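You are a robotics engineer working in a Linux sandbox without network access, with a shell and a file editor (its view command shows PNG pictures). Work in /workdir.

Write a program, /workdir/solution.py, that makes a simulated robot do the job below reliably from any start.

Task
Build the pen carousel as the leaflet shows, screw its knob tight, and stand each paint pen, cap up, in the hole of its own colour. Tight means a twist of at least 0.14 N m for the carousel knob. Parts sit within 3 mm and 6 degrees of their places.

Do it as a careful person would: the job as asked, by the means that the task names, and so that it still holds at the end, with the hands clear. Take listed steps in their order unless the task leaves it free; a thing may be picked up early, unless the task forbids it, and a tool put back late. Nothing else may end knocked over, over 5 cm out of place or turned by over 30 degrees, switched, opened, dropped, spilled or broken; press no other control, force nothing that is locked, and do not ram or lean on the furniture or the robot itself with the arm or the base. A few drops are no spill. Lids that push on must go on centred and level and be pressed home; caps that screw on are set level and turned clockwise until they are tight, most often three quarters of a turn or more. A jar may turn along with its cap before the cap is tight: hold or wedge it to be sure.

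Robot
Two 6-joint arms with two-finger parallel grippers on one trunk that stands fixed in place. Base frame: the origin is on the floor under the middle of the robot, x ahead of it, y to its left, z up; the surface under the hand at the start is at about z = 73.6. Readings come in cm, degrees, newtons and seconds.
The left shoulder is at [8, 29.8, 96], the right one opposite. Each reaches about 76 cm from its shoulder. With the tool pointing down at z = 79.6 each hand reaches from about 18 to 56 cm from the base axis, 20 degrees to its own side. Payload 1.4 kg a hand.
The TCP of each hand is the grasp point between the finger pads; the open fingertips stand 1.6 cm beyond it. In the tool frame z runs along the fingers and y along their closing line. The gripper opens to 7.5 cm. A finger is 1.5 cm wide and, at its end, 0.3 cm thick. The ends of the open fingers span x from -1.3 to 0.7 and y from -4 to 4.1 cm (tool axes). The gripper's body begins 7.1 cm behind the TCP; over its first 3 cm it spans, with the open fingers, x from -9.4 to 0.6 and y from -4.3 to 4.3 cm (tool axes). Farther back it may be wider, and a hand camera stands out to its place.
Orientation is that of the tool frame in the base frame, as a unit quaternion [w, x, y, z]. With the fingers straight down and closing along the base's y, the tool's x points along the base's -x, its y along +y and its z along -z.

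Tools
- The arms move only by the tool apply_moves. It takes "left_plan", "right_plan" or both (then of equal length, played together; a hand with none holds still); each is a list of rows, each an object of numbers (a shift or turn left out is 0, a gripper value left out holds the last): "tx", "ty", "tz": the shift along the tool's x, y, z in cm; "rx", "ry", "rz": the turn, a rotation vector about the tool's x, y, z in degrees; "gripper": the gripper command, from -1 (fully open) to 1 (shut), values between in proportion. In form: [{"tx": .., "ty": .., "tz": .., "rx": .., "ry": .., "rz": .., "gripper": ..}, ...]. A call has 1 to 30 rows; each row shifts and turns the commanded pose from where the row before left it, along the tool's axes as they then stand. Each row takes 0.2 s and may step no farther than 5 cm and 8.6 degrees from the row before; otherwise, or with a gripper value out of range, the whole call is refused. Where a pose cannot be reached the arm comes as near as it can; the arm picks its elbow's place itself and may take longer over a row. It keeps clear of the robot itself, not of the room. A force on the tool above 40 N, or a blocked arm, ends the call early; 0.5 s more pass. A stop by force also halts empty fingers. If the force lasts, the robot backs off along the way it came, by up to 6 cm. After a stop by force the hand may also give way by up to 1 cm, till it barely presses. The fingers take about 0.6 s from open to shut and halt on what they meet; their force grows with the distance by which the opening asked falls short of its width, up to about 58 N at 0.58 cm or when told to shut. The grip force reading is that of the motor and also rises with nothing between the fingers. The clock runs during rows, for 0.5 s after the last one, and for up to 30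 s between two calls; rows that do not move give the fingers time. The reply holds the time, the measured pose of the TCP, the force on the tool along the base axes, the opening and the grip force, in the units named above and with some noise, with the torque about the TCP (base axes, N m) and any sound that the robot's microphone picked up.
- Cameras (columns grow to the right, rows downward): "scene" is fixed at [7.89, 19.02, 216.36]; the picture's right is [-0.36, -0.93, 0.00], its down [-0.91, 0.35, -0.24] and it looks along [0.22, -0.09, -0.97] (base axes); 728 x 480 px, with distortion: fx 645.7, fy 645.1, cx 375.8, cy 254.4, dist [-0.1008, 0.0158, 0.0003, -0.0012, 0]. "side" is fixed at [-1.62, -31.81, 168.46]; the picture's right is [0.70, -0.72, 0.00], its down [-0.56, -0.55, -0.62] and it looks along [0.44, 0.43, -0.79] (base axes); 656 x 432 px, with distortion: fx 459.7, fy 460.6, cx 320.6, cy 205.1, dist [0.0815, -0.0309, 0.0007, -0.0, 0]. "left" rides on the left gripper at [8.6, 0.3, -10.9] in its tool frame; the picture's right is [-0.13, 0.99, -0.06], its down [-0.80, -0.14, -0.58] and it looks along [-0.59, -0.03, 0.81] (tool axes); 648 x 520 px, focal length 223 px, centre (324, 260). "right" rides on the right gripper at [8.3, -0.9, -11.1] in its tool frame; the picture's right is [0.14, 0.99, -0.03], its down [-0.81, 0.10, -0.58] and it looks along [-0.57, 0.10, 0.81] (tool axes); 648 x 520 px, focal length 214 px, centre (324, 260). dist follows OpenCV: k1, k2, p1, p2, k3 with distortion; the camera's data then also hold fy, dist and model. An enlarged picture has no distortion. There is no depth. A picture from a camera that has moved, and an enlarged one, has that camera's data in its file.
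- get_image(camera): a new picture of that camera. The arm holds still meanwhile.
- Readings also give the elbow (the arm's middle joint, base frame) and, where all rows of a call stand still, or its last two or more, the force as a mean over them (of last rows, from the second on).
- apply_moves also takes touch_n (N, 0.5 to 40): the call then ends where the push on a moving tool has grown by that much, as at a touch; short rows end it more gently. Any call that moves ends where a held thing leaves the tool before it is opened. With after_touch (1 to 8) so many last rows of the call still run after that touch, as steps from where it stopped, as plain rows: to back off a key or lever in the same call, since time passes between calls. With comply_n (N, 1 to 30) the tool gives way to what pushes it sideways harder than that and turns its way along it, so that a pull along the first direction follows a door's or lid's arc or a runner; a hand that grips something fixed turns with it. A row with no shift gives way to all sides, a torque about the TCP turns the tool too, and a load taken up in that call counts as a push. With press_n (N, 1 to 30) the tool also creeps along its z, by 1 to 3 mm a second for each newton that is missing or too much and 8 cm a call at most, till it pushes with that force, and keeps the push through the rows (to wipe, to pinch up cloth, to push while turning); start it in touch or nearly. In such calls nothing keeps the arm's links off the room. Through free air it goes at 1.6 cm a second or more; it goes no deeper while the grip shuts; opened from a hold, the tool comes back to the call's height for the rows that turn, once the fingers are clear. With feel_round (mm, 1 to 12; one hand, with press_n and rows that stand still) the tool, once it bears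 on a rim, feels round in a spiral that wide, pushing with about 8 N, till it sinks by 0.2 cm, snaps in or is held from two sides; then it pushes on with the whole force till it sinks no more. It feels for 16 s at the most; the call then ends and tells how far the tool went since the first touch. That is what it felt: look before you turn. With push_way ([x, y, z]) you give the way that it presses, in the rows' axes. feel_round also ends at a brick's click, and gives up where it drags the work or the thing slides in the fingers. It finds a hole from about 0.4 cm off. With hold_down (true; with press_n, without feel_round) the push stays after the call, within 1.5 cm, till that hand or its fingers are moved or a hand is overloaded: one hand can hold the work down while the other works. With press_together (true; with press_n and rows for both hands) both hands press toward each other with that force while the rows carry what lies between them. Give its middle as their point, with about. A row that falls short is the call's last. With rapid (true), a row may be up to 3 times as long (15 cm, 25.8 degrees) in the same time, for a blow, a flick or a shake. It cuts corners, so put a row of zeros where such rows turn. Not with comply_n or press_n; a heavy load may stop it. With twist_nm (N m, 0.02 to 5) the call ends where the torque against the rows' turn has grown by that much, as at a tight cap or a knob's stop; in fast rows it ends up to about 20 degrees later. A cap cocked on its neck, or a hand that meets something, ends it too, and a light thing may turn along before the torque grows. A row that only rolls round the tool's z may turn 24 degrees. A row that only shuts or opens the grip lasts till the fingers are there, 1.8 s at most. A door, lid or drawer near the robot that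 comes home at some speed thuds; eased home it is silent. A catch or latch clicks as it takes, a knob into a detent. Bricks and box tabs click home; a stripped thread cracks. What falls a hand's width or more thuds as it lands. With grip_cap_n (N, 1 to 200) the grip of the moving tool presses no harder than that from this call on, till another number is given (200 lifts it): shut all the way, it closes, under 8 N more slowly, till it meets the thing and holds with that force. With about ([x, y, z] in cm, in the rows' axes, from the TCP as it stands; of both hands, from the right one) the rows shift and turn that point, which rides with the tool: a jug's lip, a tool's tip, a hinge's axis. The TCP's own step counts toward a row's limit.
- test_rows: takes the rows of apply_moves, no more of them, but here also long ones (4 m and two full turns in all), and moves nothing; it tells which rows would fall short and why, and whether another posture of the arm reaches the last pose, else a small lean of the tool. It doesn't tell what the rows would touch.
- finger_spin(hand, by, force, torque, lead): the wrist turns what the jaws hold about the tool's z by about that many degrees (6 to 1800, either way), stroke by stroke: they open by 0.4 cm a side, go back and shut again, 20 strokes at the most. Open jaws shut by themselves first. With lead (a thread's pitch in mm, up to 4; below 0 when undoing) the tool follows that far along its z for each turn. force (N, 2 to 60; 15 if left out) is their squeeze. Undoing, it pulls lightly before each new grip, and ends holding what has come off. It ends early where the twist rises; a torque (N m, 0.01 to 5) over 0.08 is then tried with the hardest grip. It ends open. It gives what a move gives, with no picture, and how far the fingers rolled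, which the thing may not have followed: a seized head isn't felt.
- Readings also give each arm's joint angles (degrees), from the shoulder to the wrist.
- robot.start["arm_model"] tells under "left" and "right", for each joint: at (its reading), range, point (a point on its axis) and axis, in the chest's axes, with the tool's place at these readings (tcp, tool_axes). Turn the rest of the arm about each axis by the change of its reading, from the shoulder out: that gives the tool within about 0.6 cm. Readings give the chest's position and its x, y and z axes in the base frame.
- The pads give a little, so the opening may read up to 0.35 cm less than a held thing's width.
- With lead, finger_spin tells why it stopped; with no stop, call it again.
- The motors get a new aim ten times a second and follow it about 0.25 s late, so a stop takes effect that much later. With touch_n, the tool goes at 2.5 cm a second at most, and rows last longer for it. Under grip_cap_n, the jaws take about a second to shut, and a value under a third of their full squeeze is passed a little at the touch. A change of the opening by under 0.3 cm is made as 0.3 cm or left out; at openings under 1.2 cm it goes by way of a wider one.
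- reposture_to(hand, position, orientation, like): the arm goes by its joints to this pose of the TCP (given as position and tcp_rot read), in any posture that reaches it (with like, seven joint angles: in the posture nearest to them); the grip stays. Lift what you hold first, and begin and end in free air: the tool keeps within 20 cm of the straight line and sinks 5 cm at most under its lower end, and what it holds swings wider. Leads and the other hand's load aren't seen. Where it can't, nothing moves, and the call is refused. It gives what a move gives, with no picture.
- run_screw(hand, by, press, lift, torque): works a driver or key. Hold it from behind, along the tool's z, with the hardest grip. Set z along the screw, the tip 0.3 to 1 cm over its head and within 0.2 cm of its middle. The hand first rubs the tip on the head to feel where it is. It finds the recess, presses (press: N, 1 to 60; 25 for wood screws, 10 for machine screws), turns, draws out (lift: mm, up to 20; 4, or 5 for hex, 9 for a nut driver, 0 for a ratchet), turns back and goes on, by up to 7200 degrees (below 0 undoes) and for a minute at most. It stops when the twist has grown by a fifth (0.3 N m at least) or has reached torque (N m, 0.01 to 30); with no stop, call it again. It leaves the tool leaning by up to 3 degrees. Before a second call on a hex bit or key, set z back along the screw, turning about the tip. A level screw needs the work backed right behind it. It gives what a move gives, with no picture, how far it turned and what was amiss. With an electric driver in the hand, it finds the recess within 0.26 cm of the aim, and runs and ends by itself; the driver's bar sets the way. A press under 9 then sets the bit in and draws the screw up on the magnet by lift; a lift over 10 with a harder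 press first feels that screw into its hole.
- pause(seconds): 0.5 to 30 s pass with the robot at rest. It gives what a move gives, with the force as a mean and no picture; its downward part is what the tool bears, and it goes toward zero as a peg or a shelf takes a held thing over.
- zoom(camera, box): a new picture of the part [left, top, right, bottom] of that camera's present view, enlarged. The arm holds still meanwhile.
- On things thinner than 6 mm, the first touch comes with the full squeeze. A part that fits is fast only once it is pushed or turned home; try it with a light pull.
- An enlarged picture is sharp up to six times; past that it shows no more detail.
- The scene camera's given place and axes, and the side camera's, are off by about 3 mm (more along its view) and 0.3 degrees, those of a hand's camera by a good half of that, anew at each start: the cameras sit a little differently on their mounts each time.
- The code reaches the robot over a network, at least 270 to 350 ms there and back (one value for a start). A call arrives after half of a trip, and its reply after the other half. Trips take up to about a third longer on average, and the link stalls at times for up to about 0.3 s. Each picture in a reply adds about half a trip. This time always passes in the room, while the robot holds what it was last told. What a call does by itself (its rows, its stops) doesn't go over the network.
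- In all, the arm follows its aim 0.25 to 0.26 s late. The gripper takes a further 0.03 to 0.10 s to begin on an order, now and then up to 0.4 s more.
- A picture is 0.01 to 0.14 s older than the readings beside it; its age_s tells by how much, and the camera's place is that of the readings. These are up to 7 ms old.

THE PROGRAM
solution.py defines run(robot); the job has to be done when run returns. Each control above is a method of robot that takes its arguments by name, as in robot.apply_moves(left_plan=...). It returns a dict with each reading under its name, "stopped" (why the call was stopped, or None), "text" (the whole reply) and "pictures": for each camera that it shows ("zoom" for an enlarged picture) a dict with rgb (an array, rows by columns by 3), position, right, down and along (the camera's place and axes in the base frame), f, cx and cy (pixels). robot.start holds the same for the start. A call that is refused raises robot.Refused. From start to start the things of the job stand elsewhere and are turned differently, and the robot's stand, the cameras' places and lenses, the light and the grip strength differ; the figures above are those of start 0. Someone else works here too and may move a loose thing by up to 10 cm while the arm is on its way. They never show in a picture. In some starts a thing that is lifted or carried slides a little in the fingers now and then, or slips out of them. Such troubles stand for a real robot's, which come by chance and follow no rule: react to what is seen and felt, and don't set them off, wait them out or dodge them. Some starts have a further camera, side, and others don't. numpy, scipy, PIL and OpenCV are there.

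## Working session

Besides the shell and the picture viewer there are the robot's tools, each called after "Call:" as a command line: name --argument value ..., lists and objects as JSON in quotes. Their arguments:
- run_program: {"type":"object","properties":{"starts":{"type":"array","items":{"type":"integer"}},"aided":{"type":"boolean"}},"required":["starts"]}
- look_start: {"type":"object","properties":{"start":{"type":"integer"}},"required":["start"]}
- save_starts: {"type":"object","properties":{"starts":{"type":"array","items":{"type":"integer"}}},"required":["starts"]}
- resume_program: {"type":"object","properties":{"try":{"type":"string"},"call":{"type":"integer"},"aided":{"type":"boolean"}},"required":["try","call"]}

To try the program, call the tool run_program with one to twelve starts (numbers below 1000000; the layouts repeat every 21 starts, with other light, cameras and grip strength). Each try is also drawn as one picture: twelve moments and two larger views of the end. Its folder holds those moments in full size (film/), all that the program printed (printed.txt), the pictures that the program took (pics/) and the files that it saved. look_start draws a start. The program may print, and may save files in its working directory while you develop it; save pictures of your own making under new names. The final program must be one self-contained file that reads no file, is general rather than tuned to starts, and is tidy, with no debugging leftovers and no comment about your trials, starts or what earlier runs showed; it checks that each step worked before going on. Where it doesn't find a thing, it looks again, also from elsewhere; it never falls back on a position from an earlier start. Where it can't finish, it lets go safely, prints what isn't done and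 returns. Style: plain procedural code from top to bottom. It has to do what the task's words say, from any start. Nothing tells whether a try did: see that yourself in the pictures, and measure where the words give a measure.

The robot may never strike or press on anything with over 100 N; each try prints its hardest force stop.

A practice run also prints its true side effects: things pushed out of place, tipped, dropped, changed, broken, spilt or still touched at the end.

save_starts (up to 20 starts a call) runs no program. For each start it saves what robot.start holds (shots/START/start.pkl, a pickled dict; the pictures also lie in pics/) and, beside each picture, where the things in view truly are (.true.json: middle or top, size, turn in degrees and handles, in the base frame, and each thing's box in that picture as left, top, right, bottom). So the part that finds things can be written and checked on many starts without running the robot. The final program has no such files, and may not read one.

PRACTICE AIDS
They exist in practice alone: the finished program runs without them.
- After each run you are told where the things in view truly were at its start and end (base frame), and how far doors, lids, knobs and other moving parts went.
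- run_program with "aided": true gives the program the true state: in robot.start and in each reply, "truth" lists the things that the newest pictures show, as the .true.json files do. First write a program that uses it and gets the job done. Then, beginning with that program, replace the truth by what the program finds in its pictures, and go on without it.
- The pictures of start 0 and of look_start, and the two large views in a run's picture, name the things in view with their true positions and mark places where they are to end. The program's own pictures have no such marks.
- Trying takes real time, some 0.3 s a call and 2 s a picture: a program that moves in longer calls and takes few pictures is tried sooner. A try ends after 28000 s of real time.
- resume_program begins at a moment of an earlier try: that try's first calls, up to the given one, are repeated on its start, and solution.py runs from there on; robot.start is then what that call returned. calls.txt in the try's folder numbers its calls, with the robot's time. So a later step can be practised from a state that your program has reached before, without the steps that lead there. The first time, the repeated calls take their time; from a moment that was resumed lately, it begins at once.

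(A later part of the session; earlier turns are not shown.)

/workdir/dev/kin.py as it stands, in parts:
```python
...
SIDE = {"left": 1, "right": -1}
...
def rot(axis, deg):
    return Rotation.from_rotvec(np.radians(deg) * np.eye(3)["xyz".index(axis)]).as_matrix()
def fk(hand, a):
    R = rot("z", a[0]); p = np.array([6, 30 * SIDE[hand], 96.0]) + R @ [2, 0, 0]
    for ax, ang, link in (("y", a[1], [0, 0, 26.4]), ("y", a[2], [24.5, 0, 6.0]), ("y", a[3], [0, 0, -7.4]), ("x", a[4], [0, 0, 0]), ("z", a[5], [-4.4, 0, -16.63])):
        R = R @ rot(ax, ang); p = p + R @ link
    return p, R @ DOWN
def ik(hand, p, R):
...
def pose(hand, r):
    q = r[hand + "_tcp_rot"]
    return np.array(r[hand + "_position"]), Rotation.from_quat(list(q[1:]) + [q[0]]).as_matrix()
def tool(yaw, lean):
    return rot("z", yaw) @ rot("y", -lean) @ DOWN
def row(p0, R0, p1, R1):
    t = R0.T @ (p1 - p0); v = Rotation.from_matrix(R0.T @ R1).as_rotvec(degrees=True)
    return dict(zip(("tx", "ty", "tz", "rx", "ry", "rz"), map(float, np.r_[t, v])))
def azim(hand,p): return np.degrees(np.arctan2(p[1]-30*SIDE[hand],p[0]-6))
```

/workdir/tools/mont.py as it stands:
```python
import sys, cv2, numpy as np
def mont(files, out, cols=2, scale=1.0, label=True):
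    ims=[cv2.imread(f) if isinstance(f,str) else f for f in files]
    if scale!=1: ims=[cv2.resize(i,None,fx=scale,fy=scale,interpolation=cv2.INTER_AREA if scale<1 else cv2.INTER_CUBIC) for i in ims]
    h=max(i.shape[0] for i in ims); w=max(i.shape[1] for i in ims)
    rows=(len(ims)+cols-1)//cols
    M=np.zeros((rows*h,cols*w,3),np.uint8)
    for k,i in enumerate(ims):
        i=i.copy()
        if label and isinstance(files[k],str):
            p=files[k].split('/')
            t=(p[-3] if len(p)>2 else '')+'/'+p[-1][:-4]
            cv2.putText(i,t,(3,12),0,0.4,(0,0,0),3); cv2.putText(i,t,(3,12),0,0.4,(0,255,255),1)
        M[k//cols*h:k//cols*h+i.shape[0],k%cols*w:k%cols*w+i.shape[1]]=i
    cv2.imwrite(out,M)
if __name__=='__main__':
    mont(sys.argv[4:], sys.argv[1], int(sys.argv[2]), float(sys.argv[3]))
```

```bash
cd /workdir; cat runs/004*/printed.txt; ls runs/004*/pics | wc -l
```

```text
[ -4.44  -1.66  12.32 -10.31   0.09   4.44] [ -4.5  -1.7  12.3 -10.3   0.1   4.5]
1.4 real 0.8 n 1 cmd [27.8  27.99 99.75] err [0.   0.01 0.  ] a [ -4.44  -1.66  12.32 -10.31   0.09   4.44] da [-0.05  0.01 -0.01  0.01  0.11  0.05] F [0.6, -0.4, -0.1] None
t: 1.4
left_position: [27.8, 28.0, 99.75]
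left_tcp_rot: [-0.003, 0.0, 1.0, 0.002]
left_force: [0.6, -0.4, -0.1]
left_mean force: [-0.03, 0.19, 0.03]
left_wrist_torque: [-0.02, 0.02, -0.02]
left_finger_gap: 7.49
left_gripper_force: 0.1
left_joint angles: [4.5, -1.7, 0.0, 102.3, 79.7, 90.1, 4.5]
left_elbow: [7.21, 29.9, 122.4]
right_position: [30.37, -38.72, 96.64]
right_tcp_rot: [-0.003, 0.002, 1.0, -0.007]
right_force: [0.2, -0.1, 0.0]
right_mean force: [0.11, -0.12, 0.18]
right_wrist_torque: [0.02, 0.03, 0.0]
right_finger_gap: 7.49
right_gripper_force: 0.3
right_joint angles: [-16.4, 6.3, 0.0, 101.1, 72.7, 90.8, -16.3]
right_elbow: [10.7, -31.41, 122.2]
left joints allow a turn about the tool's z of: [130.0, -120.0]
chest position: [0.01, -0.01, 96.0]
chest axes: [[1.0, 0.0, 0.0], [0.0, 1.0, 0.0], [0.0, 0.0, 1.0]]
<class 'dict'> <class 'dict'> []
4.1 real 1.5 n 9 cmd [42. 14. 97.] err [-0.08  0.23  0.1 ] a [-23.96  10.54   7.02 -45.56   0.     0.  ] da [ 0.28 -0.3   0.1   0.29 -0.08 -0.08] F [0.7, -1.3, 0.6] None
t: 4.1
left_position: [41.92, 14.23, 97.1]
left_tcp_rot: [0.236, 0.2, 0.95, -0.05]
left_force: [0.7, -1.3, 0.6]
left_wrist_torque: [0.02, 0.05, -0.03]
left_finger_gap: 7.49
left_gripper_force: 0.1
left_joint angles: [23.7, 10.3, 0.0, 97.1, 44.7, 89.9, -0.1]
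left_elbow: [12.11, 27.3, 122.01]
right_position: [30.37, -38.73, 96.64]
right_tcp_rot: [-0.003, 0.002, 1.0, -0.007]
right_force: [-0.7, 0.3, 0.1]
right_wrist_torque: [0.03, -0.03, 0.02]
right_finger_gap: 7.49
right_gripper_force: 0.1
right_joint angles: [-16.4, 6.3, 0.0, 101.1, 72.7, 90.8, -16.3]
right_elbow: [10.7, -31.41, 122.2]
left joints allow a turn about the tool's z of: [120.0, -120.0]
chest position: [0.01, -0.01, 96.0]
chest axes: [[1.0, 0.0, 0.0], [0.0, 1.0, 0.0], [0.0, 0.0, 1.0]]
5.2 real 0.6 n 1 cmd [42. 14. 97.] err [-0.07  0.24  0.08] a [-23.96  10.54   7.02 -45.56   0.     0.  ] da [ 0.31 -0.28  0.13  0.25 -0.09 -0.1 ] F [-0.1, -0.1, 0.5] None
6.2 real 0.8 n 1 cmd [42. 14. 97.] err [-0.07  0.24  0.08] a [-23.96  10.54   7.02 -45.56   0.     0.  ] da [ 0.31 -0.28  0.13  0.25 -0.09 -0.1 ] F [-0.7, 0.6, 0.1] None
t: 9.1
left_position: [41.93, 14.24, 97.08]
left_tcp_rot: [0.236, 0.2, 0.95, -0.05]
left_force: [-1.5, 0.7, -0.9]
left_mean force: [0.11, -0.01, 0.11]
left_wrist_torque: [0.0, 0.02, -0.02]
left_finger_gap: 7.49
left_gripper_force: 0.1
left_joint angles: [23.6, 10.3, 0.0, 97.1, 44.7, 89.8, -0.2]
left_elbow: [12.2, 27.28, 121.98]
right_position: [30.37, -38.72, 96.64]
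right_tcp_rot: [-0.003, 0.002, 1.0, -0.007]
right_force: [0.8, -0.8, 0.3]
right_mean force: [0.22, 0.11, 0.09]
right_wrist_torque: [0.02, -0.03, -0.01]
right_finger_gap: 7.49
right_gripper_force: 0.0
right_joint angles: [-16.4, 6.3, 0.0, 101.1, 72.7, 90.8, -16.3]
right_elbow: [10.7, -31.41, 122.2]
chest position: [0.01, -0.01, 96.0]
chest axes: [[1.0, 0.0, 0.0], [0.0, 1.0, 0.0], [0.0, 0.0, 1.0]] 1.3252623081207275
[0.1, 0, 0]
10.1 real 0.5 n 1 cmd [42.1 14.  97. ] err [-0.17  0.24  0.08] a [-23.9   10.74   6.78 -45.52  -0.03  -0.06] da [ 0.24 -0.48  0.37  0.21 -0.06 -0.04] F [0.3, -0.4, -0.2] None
11.2 real 0.6 n 1 cmd [42.2 14.  97. ] err [-0.17  0.16  0.  ] a [-23.83  10.94   6.54 -45.48  -0.06  -0.12] da [ 0.13 -0.3   0.3   0.21 -0.06 -0.05] F [-1.1, 0.1, 0.5] None
12.3 real 0.8 n 1 cmd [42.3 14.  97. ] err [-0.17  0.1   0.  ] a [-23.77  11.14   6.3  -45.44  -0.09  -0.17] da [ 0.04 -0.25  0.24  0.22 -0.02  0.03] F [-0.1, 0.3, 0.8] None
13.3 real 0.5 n 1 cmd [42.4 14.  97. ] err [-0.14  0.04 -0.03] a [-23.7   11.34   6.06 -45.4   -0.12  -0.23] da [ 0.02 -0.27  0.38 -0.06 -0.1   0.05] F [-0.3, -0.1, -0.4] None
14.4 real 0.5 n 1 cmd [42.7 14.  97. ] err [-0.16 -0.05 -0.03] a [-23.51  11.94   5.33 -45.27  -0.21  -0.4 ] da [-0.18 -0.19  0.28  0.01  0.14  0.33] F [-1.8, 0.3, 0.1] None
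15.4 real 0.5 n 1 cmd [43. 14. 97.] err [-0.08 -0.12  0.02] a [-23.32  12.55   4.59 -45.14  -0.3   -0.56] da [-0.18 -0.12  0.12 -0.07  0.05  0.33] F [0.0, 0.3, -0.6] None
[-0.1, 0, 0]
16.6 real 0.5 n 1 cmd [42.9 14.  97. ] err [-0.01 -0.08  0.  ] a [-23.39  12.35   4.84 -45.18  -0.27  -0.51] da [-0.14  0.01 -0.01 -0.05  0.11  0.16] F [0.5, -0.1, 0.5] None
17.6 real 0.9 n 1 cmd [42.8 14.  97. ] err [ 0.09 -0.09  0.  ] a [-23.45  12.14   5.09 -45.23  -0.24  -0.45] da [-0.09  0.22 -0.26 -0.    0.08  0.11] F [0.3, -0.6, 0.4] None
18.7 real 0.6 n 1 cmd [42.7 14.  97. ] err [ 0.06 -0.02 -0.13] a [-23.51  11.94   5.33 -45.27  -0.21  -0.4 ] da [ 0.02  0.33 -0.17  0.04 -0.    0.05] F [1.1, -0.4, 1.4] None
19.7 real 0.5 n 1 cmd [42.6 14.  97. ] err [ 0.02  0.   -0.19] a [-23.57  11.74   5.57 -45.32  -0.18  -0.34] da [ 0.03  0.34 -0.07  0.05 -0.03  0.05] F [0.2, -0.5, 0.1] None
20.8 real 0.5 n 1 cmd [42.3 14.  97. ] err [-0.08  0.03 -0.26] a [-23.77  11.14   6.3  -45.44  -0.09  -0.17] da [-0.03  0.24  0.17  0.04  0.05 -0.03] F [0.3, -1.1, 0.1] None
21.8 real 0.6 n 1 cmd [42. 14. 97.] err [-0.    0.06 -0.2 ] a [-23.96  10.54   7.02 -45.56   0.     0.  ] da [ 0.17  0.33 -0.06  0.14 -0.29 -0.26] F [0.4, 0.2, 0.7] None
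[0, 0.1, 0]
22.9 real 0.9 n 1 cmd [42.  14.1 97. ] err [ 0.01  0.03 -0.21] a [-23.81  10.45   7.12 -45.58  -0.07  -0.13] da [ 0.08  0.4  -0.12  0.15 -0.11 -0.1 ] F [0.7, -0.3, 0.3] None
24.0 real 0.6 n 1 cmd [42.  14.2 97. ] err [ 0.03 -0.02 -0.16] a [-23.67  10.37   7.23 -45.59  -0.14  -0.26] da [ 0.01  0.37 -0.17  0.11 -0.02  0.07] F [0.5, -0.1, 0.5] None
25.1 real 0.6 n 1 cmd [42.  14.3 97. ] err [-0.05  0.   -0.19] a [-23.52  10.28   7.33 -45.61  -0.21  -0.39] da [-0.01  0.2   0.1   0.01 -0.01  0.09] F [1.1, 0.1, -0.2] None
26.2 real 0.6 n 1 cmd [42.  14.4 97. ] err [-0.05 -0.12 -0.2 ] a [-23.37  10.19   7.43 -45.62  -0.28  -0.52] da [-0.19  0.31 -0.    0.01  0.07  0.24] F [0.0, -1.0, 0.9] None
27.3 real 0.6 n 1 cmd [42.  14.7 97. ] err [-0.08 -0.02 -0.21] a [-22.92   9.94   7.74 -45.67  -0.49  -0.92] da [-0.12  0.18  0.17 -0.01  0.15  0.15] F [-0.5, 0.0, 0.1] None
28.4 real 1.0 n 1 cmd [42. 15. 97.] err [-0.01  0.01 -0.15] a [-22.47   9.69   8.03 -45.71  -0.7   -1.32] da [-0.08  0.3  -0.11  0.16  0.27  0.2 ] F [0.0, -0.5, 1.5] None
[0, -0.1, 0]
29.5 real 0.6 n 1 cmd [42.  14.9 97. ] err [-0.01  0.1  -0.16] a [-22.62   9.77   7.93 -45.7   -0.63  -1.18] da [ 0.05  0.22 -0.    0.13  0.21  0.08] F [1.0, -0.3, -0.3] None
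30.7 real 0.6 n 1 cmd [42.  14.8 97. ] err [-0.03  0.12 -0.15] a [-22.77   9.85   7.83 -45.68  -0.56  -1.05] da [ 0.12  0.15  0.06  0.12  0.04 -0.06] F [0.5, 1.1, -0.7] None
31.8 real 0.6 n 1 cmd [42.  14.7 97. ] err [-0.07  0.13 -0.12] a [-22.92   9.94   7.74 -45.67  -0.49  -0.92] da [ 0.1  -0.03  0.24  0.02  0.04 -0.16] F [-0.8, 1.0, 0.4] None
32.9 real 0.5 n 1 cmd [42.  14.6 97. ] err [-0.04  0.11 -0.08] a [-23.07  10.02   7.64 -45.65  -0.42  -0.79] da [ 0.13 -0.1   0.27 -0.1  -0.07 -0.19] F [-1.0, 0.0, -0.8] None
33.9 real 0.9 n 1 cmd [42.  14.3 97. ] err [-0.1   0.15 -0.12] a [-23.52  10.28   7.33 -45.61  -0.21  -0.39] da [ 0.22 -0.17  0.42 -0.09 -0.27 -0.34] F [-0.3, 0.2, -0.6] None
35.0 real 0.5 n 1 cmd [42. 14. 97.] err [0.01 0.1  0.04] a [-23.96  10.54   7.02 -45.56   0.     0.  ] da [ 0.25 -0.14  0.09 -0.03 -0.34 -0.35] F [0.0, 0.4, 0.0] None
[0, 0, 0.1]
36.1 real 0.5 n 1 cmd [42.  14.  97.1] err [0.05 0.07 0.04] a [-23.96  10.53   6.81 -45.34   0.     0.  ] da [ 0.16 -0.11  0.09 -0.14 -0.15 -0.2 ] F [0.0, -1.0, -0.8] None
37.1 real 0.5 n 1 cmd [42.  14.  97.2] err [0.1  0.03 0.06] a [-23.96  10.52   6.59 -45.11   0.     0.  ] da [ 0.14  0.02 -0.11 -0.07 -0.13 -0.17] F [-1.3, -0.3, 0.1] None
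38.2 real 0.6 n 1 cmd [42.  14.  97.3] err [ 0.05 -0.02 -0.04] a [-23.96  10.5    6.38 -44.89   0.     0.  ] da [ 0.04  0.07  0.02 -0.15 -0.11 -0.08] F [0.4, 0.1, 0.0] None
39.3 real 0.8 n 1 cmd [42.  14.  97.4] err [ 0.05 -0.02 -0.15] a [-23.96  10.49   6.17 -44.66   0.     0.  ] da [ 0.04  0.09  0.26 -0.4  -0.11 -0.08] F [-0.4, 0.1, 0.9] None
40.4 real 0.6 n 1 cmd [42.  14.  97.7] err [ 0.07 -0.11 -0.09] a [-23.96  10.46   5.52 -43.98   0.     0.  ] da [-0.09  0.1   0.13 -0.4  -0.03  0.03] F [-1.0, 0.2, 0.5] None
41.4 real 0.5 n 1 cmd [42. 14. 98.] err [ 0.08 -0.09 -0.04] a [-23.96  10.44   4.86 -43.31   0.     0.  ] da [-0.05  0.1   0.02 -0.29 -0.04 -0.01] F [-0.4, 0.2, 0.9] None
[0, 0, -0.1]
42.5 real 0.5 n 1 cmd [42.  14.  97.9] err [ 0.05 -0.07  0.02] a [-23.96  10.45   5.08 -43.53   0.     0.  ] da [-0.03  0.11 -0.16 -0.01 -0.08 -0.02] F [1.0, -0.3, 0.2] None
43.5 real 0.5 n 1 cmd [42.  14.  97.8] err [ 0.05 -0.07  0.11] a [-23.96  10.45   5.3  -43.76   0.     0.  ] da [-0.03  0.1  -0.36  0.2  -0.08 -0.02] F [-0.2, 0.5, -0.1] None
44.6 real 0.9 n 1 cmd [42.  14.  97.7] err [ 0.06 -0.07  0.17] a [-23.96  10.46   5.52 -43.98   0.     0.  ] da [-0.03  0.12 -0.51  0.34 -0.08 -0.02] F [-0.7, 0.3, 0.3] None
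45.7 real 0.5 n 1 cmd [42.  14.  97.6] err [ 0.04 -0.05  0.14] a [-23.96  10.47   5.74 -44.21   0.     0.  ] da [-0.01  0.06 -0.38  0.26 -0.09 -0.04] F [0.4, 0.1, 1.0] None
46.9 real 0.6 n 1 cmd [42.  14.  97.3] err [ 0.13 -0.08  0.21] a [-23.96  10.5    6.38 -44.89   0.     0.  ] da [ 0.01  0.26 -0.77  0.45 -0.1  -0.05] F [0.4, 0.7, 0.4] None
47.9 real 0.6 n 1 cmd [42. 14. 97.] err [-0.03 -0.04 -0.01] a [-23.96  10.54   7.02 -45.56   0.     0.  ] da [-0.02  0.14 -0.2   0.25 -0.13  0.  ] F [0.3, -0.5, 0.3] None
taken 0.7455406188964844 ['stopped', 'text', 'taken', 'pictures']
0.7455883026123047
2.59 times; it has an f, cx and cy of its own 0.7563662528991699 ['stopped', 'text', '2.59 times; it has an f, cx and cy of its own', 'pictures']
0.7564089298248291
every row is in reach
12
```

```bash
cd /workdir; df -h . | tail -1; cat >> dev/kin.py <<'EOF'
def project(cam, P):
    d = np.asarray(P, float) - cam["position"]
    z = d @ cam["along"]; x = d @ cam["right"] / z; y = d @ cam["down"] / z
    if "dist" in cam:
        k1, k2, p1, p2, k3 = cam["dist"]; r2 = x * x + y * y; g = 1 + r2 * (k1 + r2 * (k2 + r2 * k3))
        x, y = x * g + 2 * p1 * x * y + p2 * (r2 + 2 * x * x), y * g + p1 * (r2 + 2 * y * y) + 2 * p2 * x * y
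    return np.stack([cam["cx"] + cam["f"] * x, cam["cy"] + cam.get("fy", cam["f"]) * y], -1)
class Rig:
    def __init__(s,robot):
        s.robot=robot; s.cmd={h:pose(h,robot.start) for h in SIDE}; s.last=robot.start; s.log=[]
    def go(s,still=1,grip=None,kw={},**T):
        A={h:(ik(h,*s.cmd[h]),ik(h,np.array(T[h][0],float),T[h][1])) for h in T}
        n=max(int(max(np.abs(A[h][1]-A[h][0]).max()/4,np.linalg.norm(T[h][0]-s.cmd[h][0])/2.5))+1 for h in T)
        plans={}
        for h in T:
            rows=[]
            for k in range(1,n+1):
                nx=fk(h,A[h][0]+(A[h][1]-A[h][0])*k/n);rows.append(row(*s.cmd[h],*nx));s.cmd[h]=nx
            plans[h]=rows+[{"tx":0} for _ in range(still)]
            if grip is not None:
                for r in plans[h]: r['gripper']=grip
        for i in range(0,n+still,30):
            s.last=s.robot.apply_moves(**{h+"_plan":plans[h][i:i+30] for h in T},**kw)
            if s.last['stopped']: print('STOP',s.last['stopped'])
        return s.last
    def pic(s,cam,box=None,tag=''):
        r=s.robot.zoom(camera=cam,box=[int(b) for b in box]) if box is not None else s.robot.get_image(camera=cam)
        c=r['pictures']['zoom' if box is not None else cam]
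        d=dict(c); d['rgb']=cv2.imencode('.png',c['rgb'][...,::-1])[1]
        s.log.append(dict(cam=cam,box=box,tag=tag,pic=d,truth=r.get('truth'),read={k:v for k,v in s.last.items() if k not in('pictures','text','truth')}))
        return c
    def zoom_at(s,cam,P,times,tag=''):
        c=s.robot.start['pictures'][cam]
        if cam in SIDE:
            p0,R0=pose(cam,s.robot.start);p,R=pose(cam,s.last)
            P=R0@R.T@(np.array(P)-p)+p0
        u=project(c,P);H,W=c['rgb'].shape[:2];w=W/times;h=H/times
        l=np.clip(u[0]-w/2,0,W-w);t=np.clip(u[1]-h/2,0,H-h)
        return s.pic(cam,[l,t,l+w,t+h],tag)
    def save(s): pickle.dump(s.log,open('log.pkl','wb'))
def park(h):
    az=75*SIDE[h]; return np.array([6,30*SIDE[h],101.])+rot('z',az)@[23,0,0], tool(az,10)
EOF
cat > dev/e2.py <<'EOF'
def run(robot):
    g=Rig(robot); T={t['name']:np.array(t['centre']) for t in robot.start['truth']}
    g.go(left=park('left'),right=park('right'))
    c=g.pic('scene',tag='full')
    T={t['name']:np.array(t['centre']) for t in g.log[-1]['truth']}
    mid=(T['pen tray']+T['colour wheel'])/2
    rng=np.random.default_rng(1)
    for h in SIDE:
        k=0
        while k<22:
            p=np.array([mid[0]+rng.uniform(-22,4),mid[1]+SIDE[h]*rng.uniform(-8,32),rng.uniform(95,102)])
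            R=tool(azim(h,p)+rng.uniform(-30,30)*(k%2),rng.uniform(5,45))
            a=ik(h,p,R)
            if a is None or a[3]>-4 or a[2]<-60: continue
            k+=1
            g.go(**{h:(p,R)},still=2);g.pic(h,tag='cal')
            if k%6==0: g.zoom_at('side',p+[0,0,5],4,h); g.zoom_at('scene',p,4,h)
        g.go(**{h:park(h)})
    g.save()
EOF
cat dev/kin.py dev/e2.py > solution.py
```

```text
/dev/vda        252G  1.5G   80G   2% /
```

Call:
run_program --starts '[0,1,5]' --aided true

```text
start 0: the program ran to its end; ended at 204 s after 107 calls; force stops 0; side effects: none; picture: runs/005_start0/film.png
truly, at the start (base frame, cm): thrust bearing middle [35.2, 16.2, 75.3], turned 35.0 degrees; pen tray middle [51.9, 28.0, 75.8], turned 15.0 degrees; short spacer middle [34.3, 11.7, 75.5], turned 39.0 degrees; colour wheel middle [47.7, -6.0, 76.1], turned -146.0 degrees; long spacer middle [34.3, 20.9, 76.0], turned 82.0 degrees; nib dish middle [29.8, 27.8, 75.5], turned 86.0 degrees; brass collar middle [33.3, 5.5, 75.3], turned 163.0 degrees; red paint pen middle [57.8, 44.0, 81.9], turned 124.0 degrees; orange paint pen middle [61.7, 41.0, 81.9], turned -54.0 degrees; yellow paint pen middle [53.9, 47.1, 81.9], turned -20.0 degrees; green paint pen middle [40.0, -22.2, 81.9], turned 115.0 degrees; teal paint pen middle [50.9, -23.9, 81.9], turned -70.0 degrees; blue paint pen middle [41.5, -26.9, 81.9], turned 111.0 degrees; purple paint pen middle [50.8, 43.2, 81.9], turned 168.0 degrees; pink paint pen middle [44.7, -20.7, 81.9], turned -1.0 degrees; brown paint pen middle [54.7, 40.1, 81.9], turned -113.0 degrees
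truly, at the end (base frame, cm): thrust bearing middle [35.2, 16.2, 75.3], turned 35.0 degrees; pen tray middle [51.9, 28.0, 75.8], turned 15.0 degrees; short spacer middle [34.3, 11.7, 75.5], turned 39.0 degrees; colour wheel middle [47.7, -6.0, 76.1], turned -146.0 degrees; long spacer middle [34.3, 20.9, 76.0], turned 82.0 degrees; nib dish middle [29.8, 27.8, 75.5], turned 86.0 degrees; brass collar middle [33.3, 5.5, 75.3], turned 163.0 degrees; red paint pen middle [57.8, 44.0, 81.9], turned 124.0 degrees; orange paint pen middle [61.7, 41.0, 81.9], turned -54.0 degrees; yellow paint pen middle [53.9, 47.1, 81.9], turned -20.0 degrees; green paint pen middle [40.0, -22.2, 81.9], turned 115.0 degrees; teal paint pen middle [50.9, -23.9, 81.9], turned -70.0 degrees; blue paint pen middle [41.5, -26.9, 81.9], turned 111.0 degrees; purple paint pen middle [50.8, 43.2, 81.9], turned 168.0 degrees; pink paint pen middle [44.7, -20.7, 81.9], turned -1.0 degrees; brown paint pen middle [54.7, 40.1, 81.9], turned -113.0 degrees

start 1: the program ran to its end; ended at 209 s after 106 calls; force stops 0; side effects: none; picture: runs/005_start1/film.png
truly, at the start (base frame, cm): thrust bearing middle [38.0, 0.6, 74.8], turned 76.0 degrees; pen tray middle [50.8, 17.6, 75.4], turned 29.0 degrees; short spacer middle [25.9, 9.9, 74.1], turned 108.0 degrees; colour wheel middle [58.1, -16.7, 75.7], turned -154.0 degrees; long spacer middle [36.1, 5.5, 75.6], turned -128.0 degrees; nib dish middle [32.7, 25.0, 75.1], turned 15.0 degrees; brass collar middle [37.9, -3.0, 74.8], turned 102.0 degrees; red paint pen middle [54.3, -31.3, 81.4], turned -102.0 degrees; orange paint pen middle [46.9, 37.6, 81.4], turned 159.0 degrees; yellow paint pen middle [59.3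, -30.7, 81.4], turned 29.0 degrees; green paint pen middle [37.3, 35.3, 81.4], turned 120.0 degrees; teal paint pen middle [59.9, -35.6, 81.4], turned -92.0 degrees; blue paint pen middle [64.8, -35.0, 81.4], turned 45.0 degrees; purple paint pen middle [42.1, 36.5, 81.4], turned -61.0 degrees; pink paint pen middle [43.3, 31.6, 81.4], turned -178.0 degrees; brown paint pen middle [48.1, 32.8, 81.4], turned 83.0 degrees
truly, at the end (base frame, cm): thrust bearing middle [38.0, 0.6, 74.8], turned 76.0 degrees; pen tray middle [50.8, 17.6, 75.4], turned 29.0 degrees; short spacer middle [25.9, 9.9, 74.1], turned 108.0 degrees; colour wheel middle [58.1, -16.7, 75.7], turned -154.0 degrees; long spacer middle [36.1, 5.5, 75.6], turned -128.0 degrees; nib dish middle [32.7, 25.0, 75.1], turned 15.0 degrees; brass collar middle [37.9, -3.0, 74.8], turned 102.0 degrees; red paint pen middle [54.3, -31.3, 81.4], turned -102.0 degrees; orange paint pen middle [46.9, 37.6, 81.4], turned 159.0 degrees; yellow paint pen middle [59.3, -30.7, 81.4], turned 29.0 degrees; green paint pen middle [37.3, 35.3, 81.4], turned 120.0 degrees; teal paint pen middle [59.9, -35.6, 81.4], turned -92.0 degrees; blue paint pen middle [64.8, -35.0, 81.4], turned 45.0 degrees; purple paint pen middle [42.1, 36.5, 81.4], turned -61.0 degrees; pink paint pen middle [43.3, 31.6, 81.4], turned -178.0 degrees; brown paint pen middle [48.1, 32.8, 81.4], turned 83.0 degrees

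start 5: the program ran to its end; ended at 200 s after 104 calls; force stops 0; side effects: none; picture: runs/005_start5/film.png
truly, at the start (base frame, cm): thrust bearing middle [39.1, -1.8, 75.5], turned 123.0 degrees; pen tray middle [60.5, 9.6, 76.1], turned -93.0 degrees; short spacer middle [36.0, -43.0, 74.6], turned -31.0 degrees; colour wheel middle [49.7, -21.8, 76.4], turned 37.0 degrees; long spacer middle [41.3, 10.5, 76.3], turned -119.0 degrees; nib dish middle [39.8, 21.5, 75.8], turned 13.0 degrees; brass collar middle [37.0, -5.3, 75.5], turned 155.0 degrees; red paint pen middle [42.3, -34.3, 82.3], turned 57.0 degrees; orange paint pen middle [47.0, -39.6, 82.3], turned 10.0 degrees; yellow paint pen middle [65.9, 31.3, 82.3], turned -118.0 degrees; green paint pen middle [60.3, 26.8, 82.3], turned 115.0 degrees; teal paint pen middle [55.9, 32.4, 82.3], turned 126.0 degrees; blue paint pen middle [55.3, 27.4, 82.3], turned -77.0 degrees; purple paint pen middle [52.0, -39.9, 82.3], turned 37.0 degrees; pink paint pen middle [42.0, -39.3, 82.3], turned -37.0 degrees; brown paint pen middle [47.3, -34.6, 82.3], turned 121.0 degrees
truly, at the end (base frame, cm): thrust bearing middle [39.1, -1.8, 75.5], turned 123.0 degrees; pen tray middle [60.5, 9.6, 76.1], turned -93.0 degrees; short spacer middle [36.0, -43.0, 74.6], turned -31.0 degrees; colour wheel middle [49.7, -21.8, 76.4], turned 37.0 degrees; long spacer middle [41.3, 10.5, 76.3], turned -119.0 degrees; nib dish middle [39.8, 21.5, 75.8], turned 13.0 degrees; brass collar middle [37.0, -5.3, 75.5], turned 155.0 degrees; red paint pen middle [42.3, -34.3, 82.3], turned 57.0 degrees; orange paint pen middle [47.0, -39.6, 82.3], turned 10.0 degrees; yellow paint pen middle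 [65.9, 31.3, 82.3], turned -118.0 degrees; green paint pen middle [60.3, 26.8, 82.3], turned 115.0 degrees; teal paint pen middle [55.9, 32.4, 82.3], turned 126.0 degrees; blue paint pen middle [55.3, 27.4, 82.3], turned -77.0 degrees; purple paint pen middle [52.0, -39.9, 82.3], turned 37.0 degrees; pink paint pen middle [42.0, -39.3, 82.3], turned -37.0 degrees; brown paint pen middle [47.3, -34.6, 82.3], turned 121.0 degrees
```

```bash
cd /workdir; ls -la runs/00[567]*/ | head -40; du -sh runs
```

```text
runs/005_start0/:
total 28312
drwxr-xr-x 4 agent agent     4096 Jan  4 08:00 .
drwxr-xr-x 8 agent agent     4096 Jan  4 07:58 ..
-rw-r--r-- 1 agent agent     2229 Jan  1  1970 calls.txt
drwxr-xr-x 2 agent agent     4096 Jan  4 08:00 film
-rw-r--r-- 1 agent agent  1577557 Jan  1  1970 film.png
-rw-r--r-- 1 agent agent 27381158 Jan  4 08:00 log.pkl
drwxr-xr-x 2 agent agent     4096 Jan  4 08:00 pics
-rw-r--r-- 1 agent agent        0 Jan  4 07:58 printed.txt
-rw-r--r-- 1 agent agent     5227 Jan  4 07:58 solution.py

runs/005_start1/:
total 28632
drwxr-xr-x 4 agent agent     4096 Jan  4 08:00 .
drwxr-xr-x 8 agent agent     4096 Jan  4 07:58 ..
-rw-r--r-- 1 agent agent     2207 Jan  1  1970 calls.txt
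drwxr-xr-x 2 agent agent     4096 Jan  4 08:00 film
-rw-r--r-- 1 agent agent  1649470 Jan  1  1970 film.png
-rw-r--r-- 1 agent agent 27638468 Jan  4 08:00 log.pkl
drwxr-xr-x 2 agent agent     4096 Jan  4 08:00 pics
-rw-r--r-- 1 agent agent        0 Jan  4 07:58 printed.txt
-rw-r--r-- 1 agent agent     5227 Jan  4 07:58 solution.py

runs/005_start5/:
total 30020
drwxr-xr-x 4 agent agent     4096 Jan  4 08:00 .
drwxr-xr-x 8 agent agent     4096 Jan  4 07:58 ..
-rw-r--r-- 1 agent agent     2157 Jan  1  1970 calls.txt
drwxr-xr-x 2 agent agent     4096 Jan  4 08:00 film
-rw-r--r-- 1 agent agent  1560547 Jan  1  1970 film.png
-rw-r--r-- 1 agent agent 29149649 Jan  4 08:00 log.pkl
drwxr-xr-x 2 agent agent     4096 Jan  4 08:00 pics
-rw-r--r-- 1 agent agent        0 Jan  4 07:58 printed.txt
-rw-r--r-- 1 agent agent     5227 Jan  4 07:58 solution.py
205M	runs
```

```bash
cd /workdir; cat > tools/lg.py <<'EOF'
import pickle, cv2, numpy as np, sys
sys.path.insert(0,'/workdir/dev'); sys.path.insert(0,'/workdir/tools')
from mont import mont
def load(run):
    L=pickle.load(open(f'/workdir/runs/{run}/log.pkl','rb'))
    for e in L: e['pic']['rgb']=cv2.imdecode(e['pic']['rgb'],1)[...,::-1].copy()
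    return L
def bgr(e): return e['pic']['rgb'][...,::-1].copy()
EOF
python3 - <<'EOF'
import sys; sys.path.insert(0,'tools')
from lg import *
L=load('005_start0'); L5=load('005_start5'); L1=load('005_start1')
mont([bgr(e) for e in L if e['cam']=='side'][:3]+[bgr(e) for e in L5 if e['cam']=='side'][1:4]+[bgr(e) for e in L1 if e['cam']=='side'][:3],'v/a.png',3,0.8)
mont([bgr(e) for e in L5 if e['tag']=='cal'][::5],'v/b.png',3,0.8)
EOF
```

```text
(no output)
```

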